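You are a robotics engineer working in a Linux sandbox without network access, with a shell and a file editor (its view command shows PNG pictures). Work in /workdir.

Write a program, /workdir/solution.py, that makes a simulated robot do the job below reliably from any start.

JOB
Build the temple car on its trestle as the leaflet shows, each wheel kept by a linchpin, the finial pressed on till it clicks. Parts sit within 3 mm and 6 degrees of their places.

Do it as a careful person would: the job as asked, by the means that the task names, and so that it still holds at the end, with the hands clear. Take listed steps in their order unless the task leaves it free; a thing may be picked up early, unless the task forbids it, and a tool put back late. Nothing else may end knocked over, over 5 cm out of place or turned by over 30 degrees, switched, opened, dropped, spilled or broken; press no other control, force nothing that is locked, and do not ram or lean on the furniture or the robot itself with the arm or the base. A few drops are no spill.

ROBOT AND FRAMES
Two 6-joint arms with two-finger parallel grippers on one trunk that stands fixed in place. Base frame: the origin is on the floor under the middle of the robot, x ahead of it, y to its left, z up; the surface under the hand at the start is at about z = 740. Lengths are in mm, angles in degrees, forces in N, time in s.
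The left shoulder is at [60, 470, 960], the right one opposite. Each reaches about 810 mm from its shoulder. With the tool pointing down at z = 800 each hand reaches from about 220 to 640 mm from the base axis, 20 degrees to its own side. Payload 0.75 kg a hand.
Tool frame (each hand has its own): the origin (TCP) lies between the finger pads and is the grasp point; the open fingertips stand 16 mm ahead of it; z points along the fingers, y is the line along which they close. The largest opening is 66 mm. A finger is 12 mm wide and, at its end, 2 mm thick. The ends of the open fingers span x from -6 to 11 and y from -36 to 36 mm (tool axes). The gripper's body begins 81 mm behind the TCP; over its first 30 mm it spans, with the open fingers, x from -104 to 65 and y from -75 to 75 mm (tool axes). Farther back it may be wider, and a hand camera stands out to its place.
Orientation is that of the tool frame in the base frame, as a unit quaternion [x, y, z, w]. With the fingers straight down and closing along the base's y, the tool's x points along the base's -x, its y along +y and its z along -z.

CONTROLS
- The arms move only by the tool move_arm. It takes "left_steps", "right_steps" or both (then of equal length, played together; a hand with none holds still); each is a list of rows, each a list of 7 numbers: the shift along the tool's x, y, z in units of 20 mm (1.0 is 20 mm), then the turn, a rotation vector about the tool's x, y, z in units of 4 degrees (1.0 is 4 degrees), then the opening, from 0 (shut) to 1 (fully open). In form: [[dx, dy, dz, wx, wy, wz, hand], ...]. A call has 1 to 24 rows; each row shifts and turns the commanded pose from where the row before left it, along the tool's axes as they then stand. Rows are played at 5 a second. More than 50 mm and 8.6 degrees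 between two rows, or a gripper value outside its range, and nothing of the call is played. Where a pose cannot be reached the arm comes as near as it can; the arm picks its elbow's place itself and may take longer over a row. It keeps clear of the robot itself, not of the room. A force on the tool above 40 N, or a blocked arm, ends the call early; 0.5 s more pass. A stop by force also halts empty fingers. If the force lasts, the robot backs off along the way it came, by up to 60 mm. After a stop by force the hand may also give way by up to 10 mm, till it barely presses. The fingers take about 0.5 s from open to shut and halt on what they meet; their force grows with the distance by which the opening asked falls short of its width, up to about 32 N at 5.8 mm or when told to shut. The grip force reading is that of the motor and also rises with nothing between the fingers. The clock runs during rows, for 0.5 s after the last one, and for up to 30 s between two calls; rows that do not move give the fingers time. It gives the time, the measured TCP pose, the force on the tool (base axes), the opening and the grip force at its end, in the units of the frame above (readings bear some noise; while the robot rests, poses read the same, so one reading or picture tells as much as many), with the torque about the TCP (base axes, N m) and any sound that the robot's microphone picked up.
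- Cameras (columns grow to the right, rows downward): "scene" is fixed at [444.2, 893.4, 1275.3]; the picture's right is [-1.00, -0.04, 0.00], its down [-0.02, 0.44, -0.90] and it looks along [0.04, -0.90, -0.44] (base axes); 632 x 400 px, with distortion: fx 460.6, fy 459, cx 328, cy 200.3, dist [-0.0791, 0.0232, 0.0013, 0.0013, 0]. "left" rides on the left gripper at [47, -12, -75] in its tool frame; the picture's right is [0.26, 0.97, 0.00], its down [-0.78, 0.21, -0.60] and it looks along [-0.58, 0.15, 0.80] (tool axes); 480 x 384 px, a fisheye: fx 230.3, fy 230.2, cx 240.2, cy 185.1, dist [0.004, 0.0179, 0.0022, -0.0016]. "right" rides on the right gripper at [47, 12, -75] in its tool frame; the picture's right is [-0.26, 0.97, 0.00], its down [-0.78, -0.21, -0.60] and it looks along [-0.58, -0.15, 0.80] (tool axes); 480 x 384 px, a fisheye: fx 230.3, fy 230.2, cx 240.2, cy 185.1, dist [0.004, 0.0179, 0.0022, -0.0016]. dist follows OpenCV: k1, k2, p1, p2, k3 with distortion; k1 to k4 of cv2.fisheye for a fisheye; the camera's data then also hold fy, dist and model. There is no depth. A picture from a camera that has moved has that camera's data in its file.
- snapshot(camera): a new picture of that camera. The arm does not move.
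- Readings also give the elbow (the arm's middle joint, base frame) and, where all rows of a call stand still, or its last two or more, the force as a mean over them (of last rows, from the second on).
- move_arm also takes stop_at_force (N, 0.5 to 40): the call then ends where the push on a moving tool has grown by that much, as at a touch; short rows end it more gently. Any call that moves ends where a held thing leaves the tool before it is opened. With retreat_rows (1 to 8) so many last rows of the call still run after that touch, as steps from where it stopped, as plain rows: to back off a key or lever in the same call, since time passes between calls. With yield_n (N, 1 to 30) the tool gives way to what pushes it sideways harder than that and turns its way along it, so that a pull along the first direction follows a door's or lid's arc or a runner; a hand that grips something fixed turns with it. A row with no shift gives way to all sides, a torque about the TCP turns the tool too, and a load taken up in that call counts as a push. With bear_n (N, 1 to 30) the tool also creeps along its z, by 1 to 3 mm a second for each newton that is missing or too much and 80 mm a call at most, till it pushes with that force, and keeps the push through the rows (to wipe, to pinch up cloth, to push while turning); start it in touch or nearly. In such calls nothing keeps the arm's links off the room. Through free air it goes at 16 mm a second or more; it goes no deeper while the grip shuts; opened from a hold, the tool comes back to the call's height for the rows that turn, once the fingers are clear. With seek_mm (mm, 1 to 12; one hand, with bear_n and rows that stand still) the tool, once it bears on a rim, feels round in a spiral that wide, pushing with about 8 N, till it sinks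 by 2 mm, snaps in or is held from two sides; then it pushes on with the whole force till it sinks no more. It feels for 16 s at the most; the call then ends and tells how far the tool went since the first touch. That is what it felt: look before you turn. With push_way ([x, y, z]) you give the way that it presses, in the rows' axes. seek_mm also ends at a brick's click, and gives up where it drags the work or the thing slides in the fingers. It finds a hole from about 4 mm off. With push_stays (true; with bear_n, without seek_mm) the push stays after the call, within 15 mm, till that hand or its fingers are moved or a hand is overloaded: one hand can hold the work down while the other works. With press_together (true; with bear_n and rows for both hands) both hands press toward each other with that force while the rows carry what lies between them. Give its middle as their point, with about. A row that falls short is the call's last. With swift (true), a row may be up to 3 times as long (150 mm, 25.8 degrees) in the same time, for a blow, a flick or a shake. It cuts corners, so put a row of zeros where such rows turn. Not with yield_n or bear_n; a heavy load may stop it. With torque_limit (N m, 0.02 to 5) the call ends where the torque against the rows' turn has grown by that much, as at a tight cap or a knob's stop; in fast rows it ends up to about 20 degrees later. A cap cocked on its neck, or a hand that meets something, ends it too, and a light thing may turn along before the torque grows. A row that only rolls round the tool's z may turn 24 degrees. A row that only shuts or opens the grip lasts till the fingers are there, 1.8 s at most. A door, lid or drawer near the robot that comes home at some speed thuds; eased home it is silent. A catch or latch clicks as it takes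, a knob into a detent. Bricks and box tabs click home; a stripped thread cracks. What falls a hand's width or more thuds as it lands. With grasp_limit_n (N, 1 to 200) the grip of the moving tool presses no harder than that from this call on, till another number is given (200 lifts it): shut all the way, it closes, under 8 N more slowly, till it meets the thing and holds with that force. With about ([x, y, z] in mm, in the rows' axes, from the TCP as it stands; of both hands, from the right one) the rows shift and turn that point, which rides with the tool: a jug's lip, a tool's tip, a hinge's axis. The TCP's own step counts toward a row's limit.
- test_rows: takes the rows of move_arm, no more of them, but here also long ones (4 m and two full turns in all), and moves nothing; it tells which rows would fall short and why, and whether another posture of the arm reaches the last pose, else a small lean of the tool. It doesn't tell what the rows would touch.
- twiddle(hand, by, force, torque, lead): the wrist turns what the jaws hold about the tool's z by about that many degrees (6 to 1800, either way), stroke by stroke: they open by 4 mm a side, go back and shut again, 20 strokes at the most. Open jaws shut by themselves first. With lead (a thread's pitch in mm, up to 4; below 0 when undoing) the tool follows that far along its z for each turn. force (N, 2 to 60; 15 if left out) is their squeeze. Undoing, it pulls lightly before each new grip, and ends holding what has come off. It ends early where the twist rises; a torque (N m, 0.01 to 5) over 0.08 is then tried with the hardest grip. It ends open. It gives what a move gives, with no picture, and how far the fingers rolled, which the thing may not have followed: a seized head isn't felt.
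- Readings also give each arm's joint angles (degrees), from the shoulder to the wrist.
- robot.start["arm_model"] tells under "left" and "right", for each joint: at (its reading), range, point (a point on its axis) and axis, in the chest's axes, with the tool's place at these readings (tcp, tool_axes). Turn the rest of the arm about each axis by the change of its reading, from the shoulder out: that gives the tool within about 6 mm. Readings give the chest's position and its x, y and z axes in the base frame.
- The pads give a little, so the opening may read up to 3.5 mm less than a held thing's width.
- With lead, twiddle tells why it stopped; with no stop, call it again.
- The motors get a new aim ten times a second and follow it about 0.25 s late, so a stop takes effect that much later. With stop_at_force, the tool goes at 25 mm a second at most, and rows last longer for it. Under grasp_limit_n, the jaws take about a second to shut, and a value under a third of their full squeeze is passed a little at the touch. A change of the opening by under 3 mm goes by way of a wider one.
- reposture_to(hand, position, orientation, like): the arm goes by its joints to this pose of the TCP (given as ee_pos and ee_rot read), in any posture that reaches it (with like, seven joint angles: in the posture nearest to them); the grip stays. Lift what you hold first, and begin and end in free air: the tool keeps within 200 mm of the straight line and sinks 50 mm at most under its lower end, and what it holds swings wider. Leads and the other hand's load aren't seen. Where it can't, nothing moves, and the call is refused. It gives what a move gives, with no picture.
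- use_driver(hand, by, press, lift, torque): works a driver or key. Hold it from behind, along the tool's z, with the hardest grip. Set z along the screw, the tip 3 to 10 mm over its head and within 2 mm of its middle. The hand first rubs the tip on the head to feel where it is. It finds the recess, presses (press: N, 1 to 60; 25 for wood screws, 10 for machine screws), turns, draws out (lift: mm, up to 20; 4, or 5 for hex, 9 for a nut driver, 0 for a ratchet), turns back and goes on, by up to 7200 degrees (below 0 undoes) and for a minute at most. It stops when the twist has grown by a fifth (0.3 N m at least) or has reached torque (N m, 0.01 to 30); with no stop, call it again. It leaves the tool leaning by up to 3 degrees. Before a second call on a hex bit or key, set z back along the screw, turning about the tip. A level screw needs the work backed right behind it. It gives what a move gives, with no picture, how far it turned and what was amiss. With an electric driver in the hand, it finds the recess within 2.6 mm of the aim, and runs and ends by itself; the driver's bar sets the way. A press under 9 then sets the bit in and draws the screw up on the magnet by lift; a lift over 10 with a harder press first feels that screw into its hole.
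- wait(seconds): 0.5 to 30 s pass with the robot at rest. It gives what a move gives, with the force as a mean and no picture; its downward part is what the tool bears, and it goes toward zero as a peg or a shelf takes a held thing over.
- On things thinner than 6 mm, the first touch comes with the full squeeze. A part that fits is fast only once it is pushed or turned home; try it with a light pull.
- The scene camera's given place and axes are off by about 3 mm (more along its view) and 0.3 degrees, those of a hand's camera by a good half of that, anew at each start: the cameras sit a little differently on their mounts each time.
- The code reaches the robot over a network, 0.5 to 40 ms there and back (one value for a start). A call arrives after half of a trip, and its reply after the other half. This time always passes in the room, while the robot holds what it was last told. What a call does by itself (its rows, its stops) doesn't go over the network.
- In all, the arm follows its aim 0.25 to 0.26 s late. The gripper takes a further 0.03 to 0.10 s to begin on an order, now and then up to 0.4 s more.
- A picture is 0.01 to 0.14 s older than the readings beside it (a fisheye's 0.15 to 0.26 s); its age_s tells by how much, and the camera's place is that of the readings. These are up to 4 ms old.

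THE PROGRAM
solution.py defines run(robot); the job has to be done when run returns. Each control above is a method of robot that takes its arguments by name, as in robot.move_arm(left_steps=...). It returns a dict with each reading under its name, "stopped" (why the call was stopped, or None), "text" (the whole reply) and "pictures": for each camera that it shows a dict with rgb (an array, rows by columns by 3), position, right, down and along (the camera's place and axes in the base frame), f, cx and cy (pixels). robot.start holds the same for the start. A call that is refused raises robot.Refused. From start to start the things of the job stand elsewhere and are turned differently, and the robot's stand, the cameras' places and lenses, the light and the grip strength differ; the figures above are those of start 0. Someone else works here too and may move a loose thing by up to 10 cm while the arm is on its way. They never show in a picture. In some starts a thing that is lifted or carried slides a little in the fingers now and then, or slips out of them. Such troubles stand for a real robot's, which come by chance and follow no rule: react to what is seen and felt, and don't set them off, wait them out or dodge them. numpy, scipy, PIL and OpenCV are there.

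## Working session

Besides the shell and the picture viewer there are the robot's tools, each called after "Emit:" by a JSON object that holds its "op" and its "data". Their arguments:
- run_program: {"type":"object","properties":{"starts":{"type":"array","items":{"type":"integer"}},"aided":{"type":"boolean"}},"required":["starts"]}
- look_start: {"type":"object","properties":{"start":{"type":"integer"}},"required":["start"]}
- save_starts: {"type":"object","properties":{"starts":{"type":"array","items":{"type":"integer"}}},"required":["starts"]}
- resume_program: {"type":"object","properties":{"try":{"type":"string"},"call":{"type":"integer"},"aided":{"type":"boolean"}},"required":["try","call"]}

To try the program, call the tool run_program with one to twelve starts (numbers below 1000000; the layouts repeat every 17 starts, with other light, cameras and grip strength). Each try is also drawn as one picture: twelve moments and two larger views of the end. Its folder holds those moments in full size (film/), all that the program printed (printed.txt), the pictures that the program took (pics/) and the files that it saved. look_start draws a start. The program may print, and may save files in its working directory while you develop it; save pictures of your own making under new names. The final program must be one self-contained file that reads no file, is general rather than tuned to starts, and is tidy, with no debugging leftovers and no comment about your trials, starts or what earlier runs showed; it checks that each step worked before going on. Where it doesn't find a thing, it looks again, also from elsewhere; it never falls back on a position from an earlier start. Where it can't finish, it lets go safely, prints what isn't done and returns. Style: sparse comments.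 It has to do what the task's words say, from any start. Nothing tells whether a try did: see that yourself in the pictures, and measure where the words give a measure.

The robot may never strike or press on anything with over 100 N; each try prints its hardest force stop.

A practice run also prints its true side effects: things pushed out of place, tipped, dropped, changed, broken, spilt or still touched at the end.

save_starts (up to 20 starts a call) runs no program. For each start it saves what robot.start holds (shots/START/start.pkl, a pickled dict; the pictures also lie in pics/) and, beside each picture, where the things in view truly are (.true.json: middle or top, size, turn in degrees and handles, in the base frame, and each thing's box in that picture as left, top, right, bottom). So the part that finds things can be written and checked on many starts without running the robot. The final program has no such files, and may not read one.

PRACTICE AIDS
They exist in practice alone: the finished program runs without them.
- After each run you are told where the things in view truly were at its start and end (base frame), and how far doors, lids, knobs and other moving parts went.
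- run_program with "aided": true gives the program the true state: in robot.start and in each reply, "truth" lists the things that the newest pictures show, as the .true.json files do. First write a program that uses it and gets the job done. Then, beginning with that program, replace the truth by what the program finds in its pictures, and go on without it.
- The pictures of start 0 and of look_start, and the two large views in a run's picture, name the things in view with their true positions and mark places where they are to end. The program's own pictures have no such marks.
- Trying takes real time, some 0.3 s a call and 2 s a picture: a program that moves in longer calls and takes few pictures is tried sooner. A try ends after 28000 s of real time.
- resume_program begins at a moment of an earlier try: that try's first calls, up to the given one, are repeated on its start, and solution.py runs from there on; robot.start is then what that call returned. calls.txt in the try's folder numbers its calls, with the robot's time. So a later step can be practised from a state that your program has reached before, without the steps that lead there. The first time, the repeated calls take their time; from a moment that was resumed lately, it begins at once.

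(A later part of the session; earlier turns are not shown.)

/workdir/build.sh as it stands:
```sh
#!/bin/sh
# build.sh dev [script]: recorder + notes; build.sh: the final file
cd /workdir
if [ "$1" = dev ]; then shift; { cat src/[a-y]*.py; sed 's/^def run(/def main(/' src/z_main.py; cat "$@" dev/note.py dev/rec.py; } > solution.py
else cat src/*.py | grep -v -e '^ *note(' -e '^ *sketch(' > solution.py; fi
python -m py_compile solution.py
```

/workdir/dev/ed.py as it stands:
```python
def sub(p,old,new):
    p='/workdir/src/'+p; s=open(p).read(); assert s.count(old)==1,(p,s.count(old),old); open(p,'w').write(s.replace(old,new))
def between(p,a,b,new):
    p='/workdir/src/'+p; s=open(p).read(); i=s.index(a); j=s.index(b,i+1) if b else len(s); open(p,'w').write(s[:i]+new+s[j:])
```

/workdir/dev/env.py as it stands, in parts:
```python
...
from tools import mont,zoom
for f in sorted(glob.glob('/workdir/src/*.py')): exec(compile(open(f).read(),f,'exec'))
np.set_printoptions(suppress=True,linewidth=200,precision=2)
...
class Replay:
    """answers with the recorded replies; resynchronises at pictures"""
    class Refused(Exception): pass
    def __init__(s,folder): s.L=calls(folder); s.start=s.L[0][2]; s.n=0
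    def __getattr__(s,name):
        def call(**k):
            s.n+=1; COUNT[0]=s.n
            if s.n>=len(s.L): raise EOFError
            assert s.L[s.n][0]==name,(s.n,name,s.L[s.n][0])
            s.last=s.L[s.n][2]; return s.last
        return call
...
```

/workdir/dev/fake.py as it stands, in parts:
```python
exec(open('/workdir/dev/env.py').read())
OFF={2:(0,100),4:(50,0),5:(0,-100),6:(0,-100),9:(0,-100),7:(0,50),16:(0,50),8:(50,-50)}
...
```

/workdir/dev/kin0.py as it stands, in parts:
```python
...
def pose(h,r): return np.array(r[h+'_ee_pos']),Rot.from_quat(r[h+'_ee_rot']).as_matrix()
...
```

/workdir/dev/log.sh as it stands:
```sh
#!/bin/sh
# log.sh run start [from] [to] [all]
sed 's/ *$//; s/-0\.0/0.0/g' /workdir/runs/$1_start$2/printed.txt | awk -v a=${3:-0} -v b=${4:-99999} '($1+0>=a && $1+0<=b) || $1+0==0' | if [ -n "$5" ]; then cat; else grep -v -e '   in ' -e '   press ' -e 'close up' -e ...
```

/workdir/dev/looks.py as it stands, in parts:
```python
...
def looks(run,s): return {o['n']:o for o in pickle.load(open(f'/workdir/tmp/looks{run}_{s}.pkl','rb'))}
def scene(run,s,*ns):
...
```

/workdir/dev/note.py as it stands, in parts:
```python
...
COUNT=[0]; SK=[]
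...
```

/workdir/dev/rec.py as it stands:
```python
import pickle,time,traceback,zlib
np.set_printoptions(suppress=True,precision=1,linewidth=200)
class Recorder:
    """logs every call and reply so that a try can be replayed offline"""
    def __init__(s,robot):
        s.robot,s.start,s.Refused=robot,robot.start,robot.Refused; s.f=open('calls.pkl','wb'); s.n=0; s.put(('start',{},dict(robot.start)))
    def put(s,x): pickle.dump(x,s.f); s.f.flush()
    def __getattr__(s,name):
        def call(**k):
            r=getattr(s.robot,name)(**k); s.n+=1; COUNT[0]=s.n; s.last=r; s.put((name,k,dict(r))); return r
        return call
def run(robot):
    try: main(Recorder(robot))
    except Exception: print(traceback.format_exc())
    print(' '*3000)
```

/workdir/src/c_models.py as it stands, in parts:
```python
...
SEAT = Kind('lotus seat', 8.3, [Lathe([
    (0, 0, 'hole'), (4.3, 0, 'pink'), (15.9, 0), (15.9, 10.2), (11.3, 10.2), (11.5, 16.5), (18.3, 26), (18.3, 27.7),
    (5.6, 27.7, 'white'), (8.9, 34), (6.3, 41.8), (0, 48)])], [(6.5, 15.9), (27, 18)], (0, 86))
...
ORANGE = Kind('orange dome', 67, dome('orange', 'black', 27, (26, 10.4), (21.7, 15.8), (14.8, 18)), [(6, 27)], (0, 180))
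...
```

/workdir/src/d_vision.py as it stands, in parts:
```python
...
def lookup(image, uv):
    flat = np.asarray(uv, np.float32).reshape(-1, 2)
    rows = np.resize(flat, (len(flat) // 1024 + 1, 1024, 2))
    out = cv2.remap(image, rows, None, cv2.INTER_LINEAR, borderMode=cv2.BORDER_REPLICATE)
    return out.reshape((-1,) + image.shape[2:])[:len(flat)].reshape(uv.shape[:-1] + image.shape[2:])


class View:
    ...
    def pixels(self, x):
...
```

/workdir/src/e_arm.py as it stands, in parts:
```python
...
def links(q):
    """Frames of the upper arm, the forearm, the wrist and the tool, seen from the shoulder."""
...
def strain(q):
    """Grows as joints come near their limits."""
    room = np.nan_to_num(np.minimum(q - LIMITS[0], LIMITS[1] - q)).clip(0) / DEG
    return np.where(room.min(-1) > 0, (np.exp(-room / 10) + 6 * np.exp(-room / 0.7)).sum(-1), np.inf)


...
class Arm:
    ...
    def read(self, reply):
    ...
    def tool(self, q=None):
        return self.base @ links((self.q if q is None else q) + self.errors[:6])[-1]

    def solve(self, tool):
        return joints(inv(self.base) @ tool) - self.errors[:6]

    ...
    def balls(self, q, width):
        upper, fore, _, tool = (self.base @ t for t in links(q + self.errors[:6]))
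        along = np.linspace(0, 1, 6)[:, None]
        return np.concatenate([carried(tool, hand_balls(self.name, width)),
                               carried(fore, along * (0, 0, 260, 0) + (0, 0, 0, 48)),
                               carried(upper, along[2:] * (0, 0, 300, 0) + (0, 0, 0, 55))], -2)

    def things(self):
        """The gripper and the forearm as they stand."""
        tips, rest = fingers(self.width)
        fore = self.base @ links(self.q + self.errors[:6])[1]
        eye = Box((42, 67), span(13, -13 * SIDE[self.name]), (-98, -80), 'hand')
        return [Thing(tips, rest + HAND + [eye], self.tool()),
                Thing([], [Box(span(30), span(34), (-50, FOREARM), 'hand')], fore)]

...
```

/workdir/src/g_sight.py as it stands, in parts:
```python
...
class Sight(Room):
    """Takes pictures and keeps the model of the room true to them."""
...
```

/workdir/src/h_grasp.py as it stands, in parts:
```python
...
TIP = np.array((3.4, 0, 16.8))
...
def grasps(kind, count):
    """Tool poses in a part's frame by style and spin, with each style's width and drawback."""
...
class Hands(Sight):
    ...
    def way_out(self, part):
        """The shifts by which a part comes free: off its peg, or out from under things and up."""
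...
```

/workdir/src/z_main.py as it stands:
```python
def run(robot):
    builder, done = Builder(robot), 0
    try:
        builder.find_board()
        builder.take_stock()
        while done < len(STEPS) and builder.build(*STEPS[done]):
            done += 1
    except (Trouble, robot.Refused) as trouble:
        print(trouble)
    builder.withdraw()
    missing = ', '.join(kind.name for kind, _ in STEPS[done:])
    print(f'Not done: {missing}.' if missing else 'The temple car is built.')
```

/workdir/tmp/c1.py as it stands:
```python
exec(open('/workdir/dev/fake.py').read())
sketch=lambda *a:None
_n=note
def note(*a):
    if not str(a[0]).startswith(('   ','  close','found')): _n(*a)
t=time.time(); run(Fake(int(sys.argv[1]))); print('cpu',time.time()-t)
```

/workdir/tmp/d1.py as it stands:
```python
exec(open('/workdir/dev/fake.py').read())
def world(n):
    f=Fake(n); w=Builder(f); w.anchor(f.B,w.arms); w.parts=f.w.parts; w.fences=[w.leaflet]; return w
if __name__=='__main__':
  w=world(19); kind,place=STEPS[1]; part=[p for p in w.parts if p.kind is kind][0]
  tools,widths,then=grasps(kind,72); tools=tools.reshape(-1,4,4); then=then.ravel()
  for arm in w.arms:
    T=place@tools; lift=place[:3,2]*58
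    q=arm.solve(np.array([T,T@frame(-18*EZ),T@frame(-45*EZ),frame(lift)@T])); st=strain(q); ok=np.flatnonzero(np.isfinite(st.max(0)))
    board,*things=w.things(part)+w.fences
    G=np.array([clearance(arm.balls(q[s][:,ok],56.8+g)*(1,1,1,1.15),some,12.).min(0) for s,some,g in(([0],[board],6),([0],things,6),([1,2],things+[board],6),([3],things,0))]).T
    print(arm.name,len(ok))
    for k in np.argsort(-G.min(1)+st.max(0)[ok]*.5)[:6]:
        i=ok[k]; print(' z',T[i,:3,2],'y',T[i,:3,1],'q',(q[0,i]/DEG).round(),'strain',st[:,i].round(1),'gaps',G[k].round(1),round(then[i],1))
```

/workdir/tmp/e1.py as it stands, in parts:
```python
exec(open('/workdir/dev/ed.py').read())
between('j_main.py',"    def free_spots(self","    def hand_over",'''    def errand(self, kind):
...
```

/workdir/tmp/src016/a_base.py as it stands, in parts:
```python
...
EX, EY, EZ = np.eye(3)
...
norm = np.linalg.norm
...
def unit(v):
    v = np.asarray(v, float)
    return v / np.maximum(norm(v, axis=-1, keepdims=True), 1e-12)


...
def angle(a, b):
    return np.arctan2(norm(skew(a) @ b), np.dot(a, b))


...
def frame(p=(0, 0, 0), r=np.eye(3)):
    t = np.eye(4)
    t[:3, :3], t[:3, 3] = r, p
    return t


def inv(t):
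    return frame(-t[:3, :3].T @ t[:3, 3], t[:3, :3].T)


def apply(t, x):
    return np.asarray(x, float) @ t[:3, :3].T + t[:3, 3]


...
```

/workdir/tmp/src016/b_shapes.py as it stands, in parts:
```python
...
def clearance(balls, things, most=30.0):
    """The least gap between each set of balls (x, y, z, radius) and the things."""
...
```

```bash
cd /workdir && pkill -f tmp/c1.py; cat > tmp/d4.py <<'EOF'
__name__='x'; exec(open('/workdir/tmp/d1.py').read())
def why(w,part,count=48,n=5):
  tools,widths,then=grasps(part.kind,count); tools=tools.reshape(-1,4,4); then=then.ravel(); widths=widths.ravel(); lift=w.way_out(part); print(part.kind.name,part.pose[:3,3],part.pose[:3,2],lift); lift=lift[-1]
  for arm in w.arms:
    T=part.pose@tools
    q=arm.solve(np.array([T,T@frame(-18*EZ),T@frame(-45*EZ),frame(lift)@T])); st=strain(q); ok=np.flatnonzero(np.isfinite(st.max(0)))
    board,*things=w.things(part)+w.fences
    print(arm.name,len(ok),np.isfinite(st[0]).sum())
    if not len(ok): continue
    G=np.array([clearance(arm.balls(q[s][:,ok],min(66,widths[0]+g))*(1,1,1,1.15),some,12.).min(0) for s,some,g in(([0],[board],14),([0],things,14),([1,2],things+[board],14),([3],things,0))]).T
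    for k in np.argsort(-(G+(0,3,3,3)).min(1)+st.max(0)[ok]*.5)[:n]:
        i=ok[k]; print(' z',T[i,:3,2],'y',T[i,:3,1],'tip',apply(tools[i],TIP).round(),'strain',st[:,i].round(1),'gaps',G[k].round(1),round(then[i],1))
if len(sys.argv)==1:
 for n,K in ((30,ORANGE),(28,SEAT)):
  w=world(n); why(w,[p for p in w.parts if p.kind is K][0])
EOF
python tmp/d4.py
```

```text
orange dome [ 48.86 -96.2   -0.01] [-0. -0.  1.] [array([0., 0., 3.]), array([40.,  0.,  3.]), array([40.,  0., 35.])]
left 74 205
 z [ 0.73 -0.35 -0.59] y [0.44 0.9  0.  ] tip [ 3. -1.  5.] strain [1.1 0.9 0.7 2. ] gaps [ -8.9 -28.3 -22.5 -14.7] 1.5
 z [ 0.62 -0.41 -0.67] y [0.55 0.84 0.  ] tip [ 2. -1.  5.] strain [1.2 1.  1.2 6.3] gaps [ -9.3 -26.7 -24.3 -15.4] 1.4
 z [ 0.73 -0.35 -0.59] y [0.44 0.9  0.  ] tip [ 4. -2.  4.] strain [1.2 0.9 0.7 4.1] gaps [-10.4 -29.7 -23.9 -16.2] 0.9
 z [ 0.78 -0.38 -0.5 ] y [0.44 0.9  0.  ] tip [ 3. -1.  6.] strain [1.1 0.9 0.6 1.4] gaps [-15.5 -33.7 -29.5 -18. ] 1.5
 z [ 0.39 -0.77 -0.5 ] y [0.89 0.45 0.  ] tip [ 2. -3.  6.] strain [1.3 1.  0.8 1.4] gaps [-31.7 -34.1 -29.5 -25.2] 1.5
right 593 837
 z [ 0.58  0.12 -0.81] y [-0.2   0.98  0.  ] tip [2. 1. 4.] strain [0.4 0.3 0.2 0.5] gaps [ -1.  -10.6  -5.7 -11.6] 1.4
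 z [ 0.49  0.1  -0.86] y [-0.2   0.98  0.  ] tip [2. 0. 3.] strain [0.4 0.3 0.2 1.1] gaps [ -0.8 -12.2  -5.6 -11.8] 1.4
 z [ 0.58  0.12 -0.81] y [-0.2   0.98  0.  ] tip [3. 1. 2.] strain [0.4 0.3 0.2 0.6] gaps [ -2.6 -12.1  -7.2 -12.9] 0.8
 z [ 0.58  0.12 -0.81] y [ 0.2  -0.98 -0.  ] tip [2. 1. 4.] strain [0.4 0.3 0.3 0.5] gaps [ -2.2 -11.1  -5.3 -13. ] 1.7
 z [ 0.66  0.14 -0.74] y [-0.2   0.98  0.  ] tip [4. 1. 2.] strain [0.5 0.4 0.3 0.5] gaps [ -4.  -13.3  -7.6 -13.3] 0.8
lotus seat [120.92 162.35  -3.  ] [ 1.   -0.01  0.07] [array([ 0.,  0., 35.])]
left 1873 1923
 z [ 0.38  0.2  -0.9 ] y [-0.01  0.98  0.21] tip [3. 1. 9.] strain [0.9 0.7 0.5 0.7] gaps [-3.  -8.8 -5.6 -3.7] 1.7
 z [ 0.38  0.2  -0.9 ] y [-0.01  0.98  0.21] tip [ 5.  2. 10.] strain [1.  0.7 0.5 0.8] gaps [-3.2 -9.5 -7.1 -5.2] 1.1
 z [ 0.27 -0.3  -0.91] y [ 0.03  0.95 -0.3 ] tip [ 3. -0.  9.] strain [0.4 0.3 0.2 0.3] gaps [ -2.5 -11.1  -1.4  -0.5] 1.7
 z [ 0.47  0.19 -0.86] y [-0.01  0.98  0.21] tip [ 3.  1. 28.] strain [0.9 0.6 0.4 0.7] gaps [  6.4 -10.9  -8.2  -8.6] 2.3
 z [ 0.37 -0.29 -0.88] y [ 0.03  0.95 -0.3 ] tip [ 3. -0. 28.] strain [0.4 0.3 0.2 0.3] gaps [  4.6 -11.2  -7.2  -2.7] 2.2
right 0 0
```

```bash
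cd /workdir && python - <<'EOF'
exec(open('/workdir/dev/ed.py').read())
sub('../dev/rec.py',"            r=getattr(s.robot,name)(**k);","            assert time.time()-T0<80*60 and s.n<1600,'dev limit'\n            r=getattr(s.robot,name)(**k);")
sub('../dev/rec.py',"class Recorder:","T0=time.time()\nclass Recorder:")
sub('../dev/rec.py',"    print(' '*3000)","    import resource; print('calls',COUNT[0],'min',round((time.time()-T0)/60),'cpu',round(time.process_time()),'MB',resource.getrusage(0).ru_maxrss//1024); print(' '*3000)")
EOF
./build.sh dev; df -h /workdir | tail -1; du -sh runs
```

```text
/dev/vda        252G  2.5G   79G   4% /
851M	runs
```

Emit:
{"op": "run_program", "data": {"starts": [34,35,36,37,39,41,42,44], "aided": true}}

```text
start 34: the program ran to its end; ended at 1269 s after 993 calls; force stops 0; side effects: none; picture: runs/017_start34/film.png
truly, at the start (base frame, mm): red wheel middle [379.0, 114.0, 786.0], turned 145.0 degrees; black linchpin middle [479.0, 208.0, 779.0], turned -90.0 degrees; red wheel middle [389.0, 263.0, 786.0], turned -90.0 degrees; black linchpin middle [479.0, 253.0, 779.0], turned -90.0 degrees; red wheel middle [342.0, 9.0, 786.0], turned 158.0 degrees; black linchpin middle [479.0, -112.0, 779.0], turned -90.0 degrees; red wheel middle [294.0, -151.0, 768.0], turned 167.0 degrees; black linchpin middle [479.0, -157.0, 779.0], turned -90.0 degrees; green pillar middle [569.0, 203.0, 806.0], turned -90.0 degrees; green pillar middle [569.0, 258.0, 806.0], turned -90.0 degrees; green pillar middle [569.0, -107.0, 806.0], turned -90.0 degrees; green pillar middle [569.0, -162.0, 806.0], turned -90.0 degrees; lotus seat middle [427.0, 190.0, 782.0], turned 53.0 degrees; car roof middle [384.0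, 381.0, 803.0], turned -75.0 degrees; orange dome middle [302.0, -247.0, 761.0], turned 121.0 degrees; blue dome middle [518.0, -296.0, 766.0], turned -27.0 degrees
truly, at the end (base frame, mm): red wheel middle [466.0, 110.0, 789.0], turned 90.0 degrees; red wheel middle [562.0, 110.0, 789.0], turned 90.0 degrees; red wheel middle [467.0, -14.0, 789.0], turned 90.0 degrees; black linchpin middle [467.0, -34.0, 795.0], turned -90.0 degrees; red wheel middle [563.0, -13.0, 789.0], turned 90.0 degrees; black linchpin middle [563.0, -33.0, 795.0], turned -130.0 degrees; green pillar middle [476.0, 86.0, 854.0], turned -108.0 degrees; green pillar middle [553.0, 87.0, 854.0], turned -90.0 degrees; green pillar middle [477.0, 10.0, 854.0], turned -74.0 degrees; green pillar middle [553.0, 10.0, 854.0], turned -88.0 degrees; lotus seat middle [515.0, 48.0, 844.0], turned 126.0 degrees; car roof middle [515.0, 49.0, 933.0], turned 0.0 degrees; orange dome middle [515.0, 49.0, 921.0], turned -22.0 degrees; blue dome middle [515.0, 49.0, 938.0], turned 41.0 degrees; white dome middle [515.0, 49.0, 958.0], turned 19.0 degrees; gold finial middle [515.0, 49.0, 987.0], turned 144.0 degrees

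start 35: the program ran to its end; ended at 1758 s after 582 calls; force stops 0; side effects: none; picture: runs/017_start35/film.png
truly, at the start (base frame, mm): red wheel middle [392.0, 126.0, 786.0], turned -83.0 degrees; black linchpin middle [479.0, 208.0, 779.0], turned -90.0 degrees; red wheel middle [404.0, 294.0, 786.0], turned -104.0 degrees; black linchpin middle [479.0, 253.0, 779.0], turned -90.0 degrees; red wheel middle [436.0, -108.0, 786.0], turned 171.0 degrees; black linchpin middle [479.0, -112.0, 779.0], turned -90.0 degrees; red wheel middle [331.0, -131.0, 786.0], turned -157.0 degrees; black linchpin middle [479.0, -157.0, 779.0], turned -90.0 degrees; green pillar middle [569.0, 203.0, 806.0], turned -90.0 degrees; green pillar middle [569.0, 258.0, 806.0], turned -90.0 degrees; green pillar middle [569.0, -107.0, 806.0], turned -90.0 degrees; green pillar middle [569.0, -162.0, 806.0], turned -90.0 degrees; lotus seat middle [659.0, 252.0, 757.0], turned -88.0 degrees; car roof middle [442.0, 402.0, 803.0], turned 104.0 degrees; orange dome middle [664.0, -241.0, 749.0], turned 97.0 degrees; blue dome middle [566.0, -326.0, 766.0], turned 146.0 degrees
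truly, at the end (base frame, mm): red wheel middle [466.0, 110.0, 789.0], turned -90.0 degrees; black linchpin middle [466.0, 130.0, 795.0], turned -90.0 degrees; red wheel middle [562.0, 110.0, 789.0], turned 90.0 degrees; black linchpin middle [563.0, 130.0, 795.0], turned -89.0 degrees; red wheel middle [562.0, -13.0, 789.0], turned -90.0 degrees; black linchpin middle [466.0, -33.0, 795.0], turned -90.0 degrees; red wheel middle [467.0, -13.0, 789.0], turned 90.0 degrees; black linchpin middle [563.0, -33.0, 795.0], turned -130.0 degrees; green pillar middle [569.0, 203.0, 806.0], turned -90.0 degrees; green pillar middle [569.0, 258.0, 806.0], turned -90.0 degrees; green pillar middle [569.0, -107.0, 806.0], turned -90.0 degrees; green pillar middle [569.0, -162.0, 806.0], turned -90.0 degrees; lotus seat middle [659.0, 252.0, 757.0], turned -88.0 degrees; car roof middle [442.0, 402.0, 803.0], turned 104.0 degrees; orange dome middle [664.0, -241.0, 749.0], turned 97.0 degrees; blue dome middle [566.0, -326.0, 766.0], turned 146.0 degrees

start 36: the program ran to its end; ended at 1486 s after 1127 calls; force stops 0; side effects: none; picture: runs/017_start36/film.png
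truly, at the start (base frame, mm): red wheel middle [321.0, 248.0, 786.0], turned -173.0 degrees; black linchpin middle [479.0, 308.0, 779.0], turned -90.0 degrees; red wheel middle [361.0, 407.0, 786.0], turned 7.0 degrees; black linchpin middle [479.0, 353.0, 779.0], turned -90.0 degrees; red wheel middle [349.0, 42.0, 786.0], turned -18.0 degrees; black linchpin middle [479.0, -12.0, 779.0], turned -90.0 degrees; red wheel middle [357.0, -59.0, 787.0], turned 154.0 degrees; black linchpin middle [479.0, -57.0, 779.0], turned -90.0 degrees; green pillar middle [569.0, 303.0, 806.0], turned -90.0 degrees; green pillar middle [569.0, 358.0, 806.0], turned -90.0 degrees; green pillar middle [569.0, -7.0, 806.0], turned -90.0 degrees; green pillar middle [569.0, -62.0, 806.0], turned -90.0 degrees; lotus seat middle [356.0, 320.0, 782.0], turned 75.0 degrees; car roof middle [544.0, 473.0, 812.0], turned -90.0 degrees; orange dome middle [596.0, -246.0, 767.0], turned 144.0 degrees; blue dome middle [417.0, 31.0, 766.0], turned 60.0 degrees
truly, at the end (base frame, mm): red wheel middle [466.0, 211.0, 789.0], turned -90.0 degrees; black linchpin middle [467.0, 230.0, 795.0], turned 90.0 degrees; red wheel middle [562.0, 211.0, 789.0], turned 90.0 degrees; black linchpin middle [563.0, 230.0, 795.0], turned 90.0 degrees; red wheel middle [467.0, 85.0, 789.0], turned -90.0 degrees; black linchpin middle [467.0, 66.0, 795.0], turned -94.0 degrees; red wheel middle [562.0, 87.0, 789.0], turned -90.0 degrees; black linchpin middle [563.0, 67.0, 795.0], turned -130.0 degrees; green pillar middle [476.0, 186.0, 854.0], turned -110.0 degrees; green pillar middle [553.0, 186.0, 854.0], turned -99.0 degrees; green pillar middle [553.0, 110.0, 854.0], turned -26.0 degrees; green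 pillar middle [476.0, 110.0, 854.0], turned -56.0 degrees; lotus seat middle [515.0, 148.0, 844.0], turned 7.0 degrees; car roof middle [514.0, 148.0, 933.0], turned -90.0 degrees; orange dome middle [514.0, 148.0, 921.0], turned 44.0 degrees; blue dome middle [514.0, 148.0, 938.0], turned 72.0 degrees

start 37: the program ran to its end; ended at 1156 s after 976 calls; force stops 0; side effects: none; picture: runs/017_start37/film.png
truly, at the start (base frame, mm): red wheel middle [329.0, 194.0, 786.0], turned -116.0 degrees; black linchpin middle [479.0, 208.0, 779.0], turned -90.0 degrees; red wheel middle [349.0, 320.0, 786.0], turned -42.0 degrees; black linchpin middle [479.0, 253.0, 779.0], turned -90.0 degrees; red wheel middle [389.0, -76.0, 786.0], turned -110.0 degrees; black linchpin middle [479.0, -112.0, 779.0], turned -90.0 degrees; red wheel middle [321.0, -167.0, 786.0], turned 76.0 degrees; black linchpin middle [479.0, -157.0, 779.0], turned -90.0 degrees; green pillar middle [569.0, 203.0, 806.0], turned -90.0 degrees; green pillar middle [569.0, 258.0, 806.0], turned -90.0 degrees; green pillar middle [569.0, -107.0, 806.0], turned -90.0 degrees; green pillar middle [569.0, -162.0, 806.0], turned -90.0 degrees; lotus seat middle [360.0, 127.0, 782.0], turned -99.0 degrees; car roof middle [544.0, 373.0, 812.0], turned -90.0 degrees; orange dome middle [625.0, -216.0, 767.0], turned 9.0 degrees; blue dome middle [374.0, -2.0, 766.0], turned -37.0 degrees
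truly, at the end (base frame, mm): red wheel middle [465.0, 109.0, 789.0], turned -89.0 degrees; black linchpin middle [465.0, 130.0, 795.0], turned -90.0 degrees; red wheel middle [561.0, 110.0, 789.0], turned -89.0 degrees; black linchpin middle [562.0, 131.0, 795.0], turned -89.0 degrees; red wheel middle [466.0, -14.0, 789.0], turned -90.0 degrees; black linchpin middle [466.0, -34.0, 795.0], turned -89.0 degrees; red wheel middle [563.0, -13.0, 789.0], turned 91.0 degrees; black linchpin middle [563.0, -33.0, 795.0], turned -115.0 degrees; green pillar middle [475.0, 86.0, 854.0], turned -103.0 degrees; green pillar middle [552.0, 87.0, 854.0], turned -75.0 degrees; green pillar middle [476.0, 10.0, 854.0], turned -79.0 degrees; green pillar middle [553.0, 11.0, 854.0], turned -122.0 degrees; lotus seat middle [514.0, 48.0, 844.0], turned -37.0 degrees; car roof middle [514.0, 48.0, 933.0], turned -89.0 degrees; orange dome middle [514.0, 49.0, 921.0], turned 60.0 degrees; blue dome middle [514.0, 48.0, 938.0], turned -34.0 degrees

start 39: the program ran to its end; ended at 1236 s after 991 calls; force stops 0; side effects: none; picture: runs/017_start39/film.png
truly, at the start (base frame, mm): red wheel middle [408.0, 8.0, 786.0], turned -4.0 degrees; black linchpin middle [479.0, 108.0, 779.0], turned -90.0 degrees; red wheel middle [333.0, 134.0, 786.0], turned 86.0 degrees; black linchpin middle [479.0, 153.0, 779.0], turned -90.0 degrees; red wheel middle [319.0, -240.0, 786.0], turned 111.0 degrees; black linchpin middle [479.0, -212.0, 779.0], turned -90.0 degrees; red wheel middle [293.0, -312.0, 768.0], turned 21.0 degrees; black linchpin middle [479.0, -257.0, 779.0], turned -90.0 degrees; green pillar middle [569.0, 103.0, 806.0], turned -90.0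 degrees; green pillar middle [569.0, 158.0, 806.0], turned -90.0 degrees; green pillar middle [569.0, -207.0, 806.0], turned -90.0 degrees; green pillar middle [569.0, -262.0, 806.0], turned -90.0 degrees; lotus seat middle [337.0, 258.0, 782.0], turned 140.0 degrees; car roof middle [544.0, 273.0, 812.0], turned -90.0 degrees; orange dome middle [529.0, -418.0, 767.0], turned -68.0 degrees; blue dome middle [296.0, -138.0, 758.0], turned 49.0 degrees
truly, at the end (base frame, mm): red wheel middle [563.0, 10.0, 789.0], turned -90.0 degrees; black linchpin middle [467.0, 29.0, 795.0], turned -87.0 degrees; red wheel middle [467.0, 10.0, 789.0], turned -90.0 degrees; black linchpin middle [563.0, 30.0, 795.0], turned -53.0 degrees; red wheel middle [562.0, -114.0, 789.0], turned 90.0 degrees; black linchpin middle [467.0, -134.0, 795.0], turned -90.0 degrees; red wheel middle [466.0, -114.0, 789.0], turned -90.0 degrees; black linchpin middle [562.0, -134.0, 795.0], turned -93.0 degrees; green pillar middle [476.0, -14.0, 854.0], turned -108.0 degrees; green pillar middle [553.0, -14.0, 854.0], turned -128.0 degrees; green pillar middle [476.0, -90.0, 854.0], turned -74.0 degrees; green pillar middle [552.0, -90.0, 854.0], turned -87.0 degrees; lotus seat middle [514.0, -52.0, 844.0], turned -149.0 degrees; car roof middle [515.0, -51.0, 933.0], turned 180.0 degrees; orange dome middle [514.0, -51.0, 921.0], turned -59.0 degrees; blue dome middle [514.0, -51.0, 938.0], turned -44.0 degrees

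start 41: the program ran to its end; ended at 624 s after 232 calls; force stops 0; side effects: none; picture: runs/017_start41/film.png
truly, at the start (base frame, mm): red wheel middle [350.0, 156.0, 786.0], turned -81.0 degrees; black linchpin middle [479.0, 258.0, 779.0], turned -90.0 degrees; red wheel middle [331.0, 299.0, 786.0], turned 111.0 degrees; black linchpin middle [479.0, 303.0, 779.0], turned -90.0 degrees; red wheel middle [321.0, 11.0, 786.0], turned 76.0 degrees; black linchpin middle [479.0, -62.0, 779.0], turned -90.0 degrees; red wheel middle [426.0, -89.0, 786.0], turned -28.0 degrees; black linchpin middle [479.0, -107.0, 779.0], turned -90.0 degrees; green pillar middle [569.0, 253.0, 806.0], turned -90.0 degrees; green pillar middle [569.0, 308.0, 806.0], turned -90.0 degrees; green pillar middle [569.0, -57.0, 806.0], turned -90.0 degrees; green pillar middle [569.0, -112.0, 806.0], turned -90.0 degrees; lotus seat middle [358.0, 108.0, 782.0], turned 91.0 degrees; car roof middle [544.0, 423.0, 812.0], turned -90.0 degrees; orange dome middle [517.0, 7.0, 767.0], turned 145.0 degrees; blue dome middle [305.0, -119.0, 761.0], turned 27.0 degrees
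truly, at the end (base frame, mm): red wheel middle [562.0, 161.0, 789.0], turned 90.0 degrees; black linchpin middle [479.0, 258.0, 779.0], turned -90.0 degrees; red wheel middle [331.0, 299.0, 786.0], turned 111.0 degrees; black linchpin middle [479.0, 303.0, 779.0], turned -90.0 degrees; red wheel middle [321.0, 11.0, 786.0], turned 76.0 degrees; black linchpin middle [479.0, -62.0, 779.0], turned -90.0 degrees; red wheel middle [426.0, -89.0, 786.0], turned -28.0 degrees; black linchpin middle [479.0, -107.0, 779.0], turned -90.0 degrees; green pillar middle [569.0, 253.0, 806.0], turned -90.0 degrees; green pillar middle [569.0, 308.0, 806.0], turned -90.0 degrees; green pillar middle [569.0, -57.0, 806.0], turned -90.0 degrees; green pillar middle [569.0, -112.0, 806.0], turned -90.0 degrees; lotus seat middle [358.0, 108.0, 782.0], turned 91.0 degrees; car roof middle [544.0, 423.0, 812.0], turned -90.0 degrees; orange dome middle [517.0, 7.0, 767.0], turned 145.0 degrees; blue dome middle [305.0, -119.0, 761.0], turned 27.0 degrees

start 42: the program ran to its end; ended at 524 s after 201 calls; force stops 0; side effects: none; picture: runs/017_start42/film.png
truly, at the start (base frame, mm): red wheel middle [377.0, 138.0, 786.0], turned 72.0 degrees; black linchpin middle [529.0, 158.0, 779.0], turned -90.0 degrees; red wheel middle [405.0, 316.0, 786.0], turned -60.0 degrees; black linchpin middle [529.0, 203.0, 779.0], turned -90.0 degrees; red wheel middle [435.0, -65.0, 786.0], turned 107.0 degrees; black linchpin middle [529.0, -162.0, 779.0], turned -90.0 degrees; red wheel middle [366.0, -219.0, 786.0], turned -29.0 degrees; black linchpin middle [529.0, -207.0, 779.0], turned -90.0 degrees; green pillar middle [619.0, 153.0, 806.0], turned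 -90.0 degrees; green pillar middle [619.0, 208.0, 806.0], turned -90.0 degrees; green pillar middle [619.0, -157.0, 806.0], turned -90.0 degrees; green pillar middle [619.0, -212.0, 806.0], turned -90.0 degrees; lotus seat middle [396.0, 52.0, 782.0], turned 130.0 degrees; car roof middle [594.0, 323.0, 812.0], turned -90.0 degrees; orange dome middle [569.0, -368.0, 767.0], turned -126.0 degrees; blue dome middle [666.0, -101.0, 766.0], turned 22.0 degrees
truly, at the end (base frame, mm): red wheel middle [377.0, 138.0, 786.0], turned 72.0 degrees; black linchpin middle [529.0, 158.0, 779.0], turned -90.0 degrees; red wheel middle [612.0, 60.0, 789.0], turned -90.0 degrees; red wheel middle [435.0, -65.0, 786.0], turned 107.0 degrees; black linchpin middle [529.0, -162.0, 779.0], turned -90.0 degrees; red wheel middle [366.0, -219.0, 786.0], turned -29.0 degrees; black linchpin middle [529.0, -207.0, 779.0], turned -90.0 degrees; green pillar middle [619.0, 153.0, 806.0], turned -90.0 degrees; green pillar middle [619.0, 208.0, 806.0], turned -90.0 degrees; green pillar middle [619.0, -157.0, 806.0], turned -90.0 degrees; green pillar middle [619.0, -212.0, 806.0], turned -90.0 degrees; lotus seat middle [396.0, 52.0, 782.0], turned 130.0 degrees; car roof middle [594.0, 323.0, 812.0], turned -90.0 degrees; orange dome middle [569.0, -368.0, 767.0], turned -126.0 degrees; blue dome middle [666.0, -101.0, 766.0], turned 22.0 degrees; white dome middle [711.0, -289.0, 751.0], turned -99.0 degrees

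start 44: the program ran to its end; ended at 1134 s after 949 calls; force stops 0; side effects: none; picture: runs/017_start44/film.png
truly, at the start (base frame, mm): red wheel middle [331.0, 149.0, 786.0], turned -69.0 degrees; black linchpin middle [479.0, 208.0, 779.0], turned -90.0 degrees; red wheel middle [412.0, 301.0, 786.0], turned 100.0 degrees; black linchpin middle [479.0, 253.0, 779.0], turned -90.0 degrees; red wheel middle [371.0, -12.0, 786.0], turned -62.0 degrees; black linchpin middle [479.0, -112.0, 779.0], turned -90.0 degrees; red wheel middle [389.0, -135.0, 786.0], turned 121.0 degrees; black linchpin middle [479.0, -157.0, 779.0], turned -90.0 degrees; green pillar middle [569.0, 203.0, 806.0], turned -90.0 degrees; green pillar middle [569.0, 258.0, 806.0], turned -90.0 degrees; green pillar middle [569.0, -107.0, 806.0], turned -90.0 degrees; green pillar middle [569.0, -162.0, 806.0], turned -90.0 degrees; lotus seat middle [629.0, 245.0, 782.0], turned 136.0 degrees; car roof middle [544.0, 373.0, 812.0], turned -90.0 degrees; orange dome middle [643.0, -334.0, 763.0], turned -129.0 degrees; blue dome middle [643.0, -192.0, 761.0], turned 47.0 degrees
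truly, at the end (base frame, mm): red wheel middle [466.0, 110.0, 789.0], turned -90.0 degrees; red wheel middle [562.0, 109.0, 789.0], turned 90.0 degrees; black linchpin middle [563.0, 130.0, 795.0], turned -40.0 degrees; red wheel middle [467.0, -14.0, 789.0], turned -90.0 degrees; black linchpin middle [467.0, -34.0, 795.0], turned -90.0 degrees; red wheel middle [563.0, -13.0, 789.0], turned 90.0 degrees; black linchpin middle [563.0, -33.0, 795.0], turned -108.0 degrees; green pillar middle [476.0, 86.0, 854.0], turned -109.0 degrees; green pillar middle [553.0, 86.0, 854.0], turned -80.0 degrees; green pillar middle [477.0, 10.0, 854.0], turned -76.0 degrees; green pillar middle [553.0, 10.0, 854.0], turned -107.0 degrees; lotus seat middle [514.0, 48.0, 844.0], turned 121.0 degrees; car roof middle [515.0, 48.0, 934.0], turned -90.0 degrees; orange dome middle [515.0, 48.0, 921.0], turned -94.0 degrees; blue dome middle [515.0, 48.0, 938.0], turned 97.0 degrees; white dome middle [515.0, 49.0, 958.0], turned 48.0 degrees
```

```bash
cd /workdir; cat > dev/sum.sh <<'EOF'
#!/bin/sh
# sum.sh run [starts]: only the unusual lines
r=$1; shift; [ $# = 0 ] && set -- $(ls -d /workdir/runs/${r}_start* | sed 's/.*start//')
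for s in "$@"; do echo "--- $s"; sed 's/ *$//; s/-0\.0/0.0/g' /workdir/runs/${r}_start$s/printed.txt | grep -v -E '^[0-9]+ +(in|press|close up|found|hold|gripped|before grasp|placed|==|errors) ' | grep -v '^$' | awk '/TROUBLE/{n=$1; next} {k=$0; gsub(/[-0-9. ]+/,"",k); if(++c[k]<=3) print n,$0; n=""}' | cut -c1-140 | head -${N:-14}; done
EOF
chmod +x dev/sum.sh; dev/sum.sh 017; cp -r src tmp/src017
```

```text
--- 34
 153 set down 1.63 [-40.0 270.0 0.0] [0.0 0.0 1.0]
840 the blue dome is not where it was seen
 The temple car is built.
 calls 993 min 38 cpu 199 MB 308
--- 35
86 the wheel is not where it was seen
461 the lotus seat is out of reach
467 the lotus seat is out of reach
472 the lotus seat is out of reach
 Not done: lotus seat, pillar, pillar, pillar, pillar, roof, orange dome, blue dome, white dome, finial.
 calls 582 min 66 cpu 2136 MB 309
--- 36
 212 set down 3.30 [-160.0 -15.0 0.0] [0.0 0.0 1.0]
 213 STOP clock: 337.9 left_ee_pos: [376.6, 93.0, 857.2] left_ee_rot: [0.967, 0.233, 0.039, 0.094] left_force: [-1.1, 0.6, -3.5] left_moment
214 the left arm stopped: stopped in row 10 (left hand): the held thing left the tool; the commanded pose is now the measured one
 the blue dome has left the fingers
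 755 set down 5.30 [-160.0 -285.0 0.0] [0.0 0.0 1.0]
 796 handover 3.49 [72.3 34.5 81.2 -70.5 64.7 -24.9]
 934 set down 4.00 [-160.0 -285.0 0.0] [0.0 0.0 1.0]
1044 the finial cannot be made out in the fingers
 The temple car is built.
 calls 1127 min 42 cpu 241 MB 372
--- 37
 529 JAM pillar [0.7 -0.1 10.7]
 The temple car is built.
 calls 976 min 33 cpu 101 MB 309
--- 39
 557 JAM pillar [1.2 -0.7 8.4]
 The temple car is built.
 calls 991 min 33 cpu 125 MB 309
--- 41
81 the orange dome is out of reach
87 the orange dome is out of reach
92 the orange dome is out of reach
 Not done: wheel, wheel, wheel, linchpin, linchpin, linchpin, linchpin, lotus seat, pillar, pillar, pillar, pillar, roof, orange dome, blue 
 calls 232 min 14 cpu 197 MB 310
--- 42
82 the blue dome is out of reach
87 the blue dome is out of reach
91 the blue dome is out of reach
 Not done: wheel, wheel, wheel, linchpin, linchpin, linchpin, linchpin, lotus seat, pillar, pillar, pillar, pillar, roof, orange dome, blue 
 calls 201 min 12 cpu 169 MB 308
--- 44
265 the linchpin has slid in the fingers
735 the orange dome is not where it was seen
 The temple car is built.
 calls 949 min 32 cpu 96 MB 309
```

View /workdir/runs/017_start34/film.png

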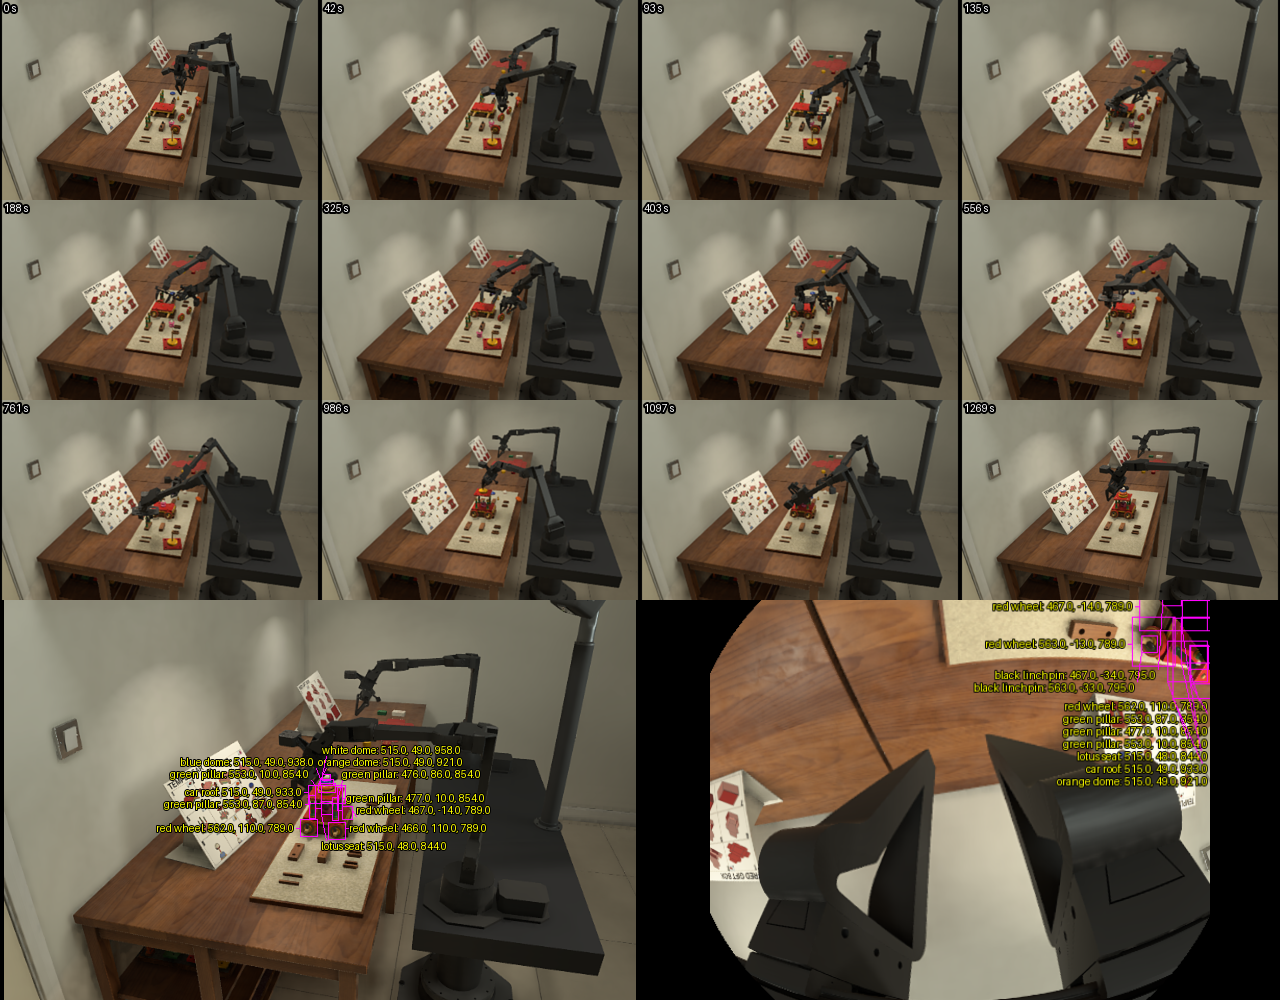

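```bash
cd /workdir && cat > tmp/c2.py <<'EOF'
import sys,glob as _g
run_,s=sys.argv[1:3]
exec(open('/workdir/dev/env.py').read().replace('/workdir/src/',f'/workdir/tmp/src{run_}/'))
# replay a run and keep every look with the state of the parts
out=[]; note=lambda *a:None; sketch=lambda *a:None; print_=print; print=lambda *a:None
old=Sight.look
def look(w,arm):
    pre=arm.tool()@arm.mount; v=old(w,arm)
    out.append(dict(n=COUNT[0],pic=dict(w.robot.last['pictures'][arm.name]),pose=v.pose,pre=pre,white=arm.white,cam=arm.name,hands=[(a.tool(),a.width,a.base@links(a.q+a.errors[:6])[1]) for a in w.arms],
        parts=[(p.kind.name,p.pose,p.fitted,any(a.load is p for a in w.arms)) for p in w.parts],truth=w.robot.last.get('truth'),share=v.share,q=arm.q,arms=[(a.q,a.errors,a.base,a.mount) for a in w.arms],trunk=w.trunk.pose))
    if len(sys.argv)>3 and COUNT[0]>=int(sys.argv[3]): raise EOFError
    return v
Sight.look=look
try: run(Replay(f'/workdir/runs/{run_}_start{s}'))
except BaseException as e: print_('ended',COUNT[0],repr(e)[:100])
pickle.dump(out,open(f'/workdir/tmp/looks{run_}_{s}.pkl','wb'))
print_(s,len(out))
EOF
export OMP_NUM_THREADS=1 OPENBLAS_NUM_THREADS=1
(python tmp/c2.py 017 35 455; python tmp/c2.py 017 41 80; python tmp/c2.py 017 42 80; python tmp/c2.py 017 34 ) & python tmp/c2.py 017 36; wait; dev/log.sh 017 36 170 260; dev/log.sh 017 36 1020 1127
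```

```text
ended 460 EOFError()
35 60
ended 80 EOFError()
41 18
ended 81 EOFError()
42 16
36 126
34 116
189 placed wheel [-0.1 0.2 0.0 0.1 0.1 1.1] 0.68
189 == blue dome [0.0 0.0 172.3] left 2.77 6.37 tilt 0.00 [-96.9 -117.0 9.1] 294.00
194 before grasp blue dome [-0.6 -0.1 -0.7 -0.3 0.2 0.0] 0.88 141.38
208 gripped 44 41.40 [-0.8 -0.9 0.1]
212 set down 3.30 [-160.0 -15.0 0.0] [0.0 0.0 1.0]
213 STOP clock: 337.9 left_ee_pos: [376.6, 93.0, 857.2] left_ee_rot: [0.967, 0.233, 0.039, 0.094] left_force: [-1.1, 0.6, -3.5] left_moment: [-0.13, -0.11, 0.0] left_widt
214 TROUBLE
the left arm stopped: stopped in row 10 (left hand): the held thing left the tool; the commanded pose is now the measured one
the blue dome has left the fingers
218 == wheel [-48.0 -62.4 31.8] left 2.16 1.90 tilt 84.00 [-164.6 -106.2 28.4] 346.10
220 before grasp wheel [-0.4 0.4 0.1 -0.3 -0.9 0.7] 0.48 101.59
229 gripped 56.80 56.20 [0.5 -1.3 -0.3]
241   hold (0.51 0.47) [-0.1 0.3 0.0 0.4 -0.2 0.2]
the finial cannot be made out in the fingers
The temple car is built.
calls 1127 min 42 cpu 241 MB 372

the left arm stopped: stopped in row 10 (left hand): the held thing left the tool; the commanded pose is now the measured one
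the blue dome has left the fingers
1024 before grasp finial [0.3 -2.5 0.3 -0.2 0.1 0.0] 0.61 49.35
1031 gripped 17.40 16.40 [-0.7 -1.0 2.2]
1044   hold (0.18 0.20 0.11 0.19 0.11 0.14 0.11 0.04) [-1.1 1.6 3.8 -0.4 -2.4 0.0]
1044 TROUBLE
the finial cannot be made out in the fingers
1074 == finial [0.0 0.0 211.3] left 2.88 2.88 tilt 12.00 [-155.0 -85.1 17.7] 1417.70
1077 before grasp finial [-0.2 -0.7 -0.2 0.4 0.0 0.0] 0.59 54.76
1085 gripped 17.40 16.60 [-0.1 0.9 -0.9]
1098   hold (0.48 0.44) [-0.7 0.2 1.4 -0.3 0.7 0.0]
1124 placed finial [0.1 0.1 -0.3 -0.4 0.8 0.1] 0.77
The temple car is built.
calls 1127 min 42 cpu 241 MB 372
```

```bash
cd /workdir && cat > tmp/d5.py <<'EOF'
exec(open('/workdir/dev/looks.py').read())
C=[]
for s in ('34','36'):
  for n,o in looks('017',s).items():
    i=int(o['cam']=='left'); T=o['hands'][i][0]; X=apply(T,(-10,0,-80)); d=apply(inv(T),o['pose'][:3,3])-(-10,0,-80); c=apply(inv(o['pose']),X)
    if angle(c,np.array([0,-.3,1]))<.5 and norm(d)<330: C.append((unit(d),s,n,i,X,norm(d)))
ims=[]
for way in (EY,-EY,EX,-EX,unit((1,1,0)),unit((0,1,1))):
    d,s,n,i,X,far=max(C,key=lambda c:c[0]@way); w,(v,)=scene('017',s,n); print(way,d,s,n,far)
    sc=3; im=cv2.resize((255*(v.raw/255)**.5).astype(np.uint8),None,fx=sc,fy=sc,interpolation=cv2.INTER_CUBIC); h=v.hands[2*i]
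    for b in h.solids:
        for (a,c),_,_ in b.lines:
            cv2.polylines(im,[((v.pixels(apply(h.pose,np.linspace(a,c,8)))+.5)*sc-.5).astype(np.int32)],False,(0,255,255),1)
    z=X-v.pose[:3,3]; x=unit(np.cross(z,-h.pose[:3,2])); y=unit(np.cross(z,x)); g=np.linspace(-1,1,450)*140
    ims.append(lookup(im,(v.pixels(X+g[None,:,None]*x+g[:,None,None]*y)+.5)*sc-.5))
cv2.imwrite('tmp/hand.png',np.vstack([np.hstack(ims[:3]),np.hstack(ims[3:])])[...,::-1])
EOF
python tmp/d5.py
```

```text
[0. 1. 0.] [0.09 0.99 0.13] 34 370 247.6124731668852
[-0. -1. -0.] [ 0.25 -0.97  0.06] 36 575 244.66329556929833
[1. 0. 0.] [ 0.77 -0.6  -0.23] 34 178 284.6199850636131
[-1. -0. -0.] [-0.87  0.45 -0.2 ] 34 108 219.3760592235032
[0.71 0.71 0.  ] [0.46 0.86 0.2 ] 36 87 321.8489870515808
[0.   0.71 0.71] [0.28 0.79 0.54] 36 829 243.6378600796604
```

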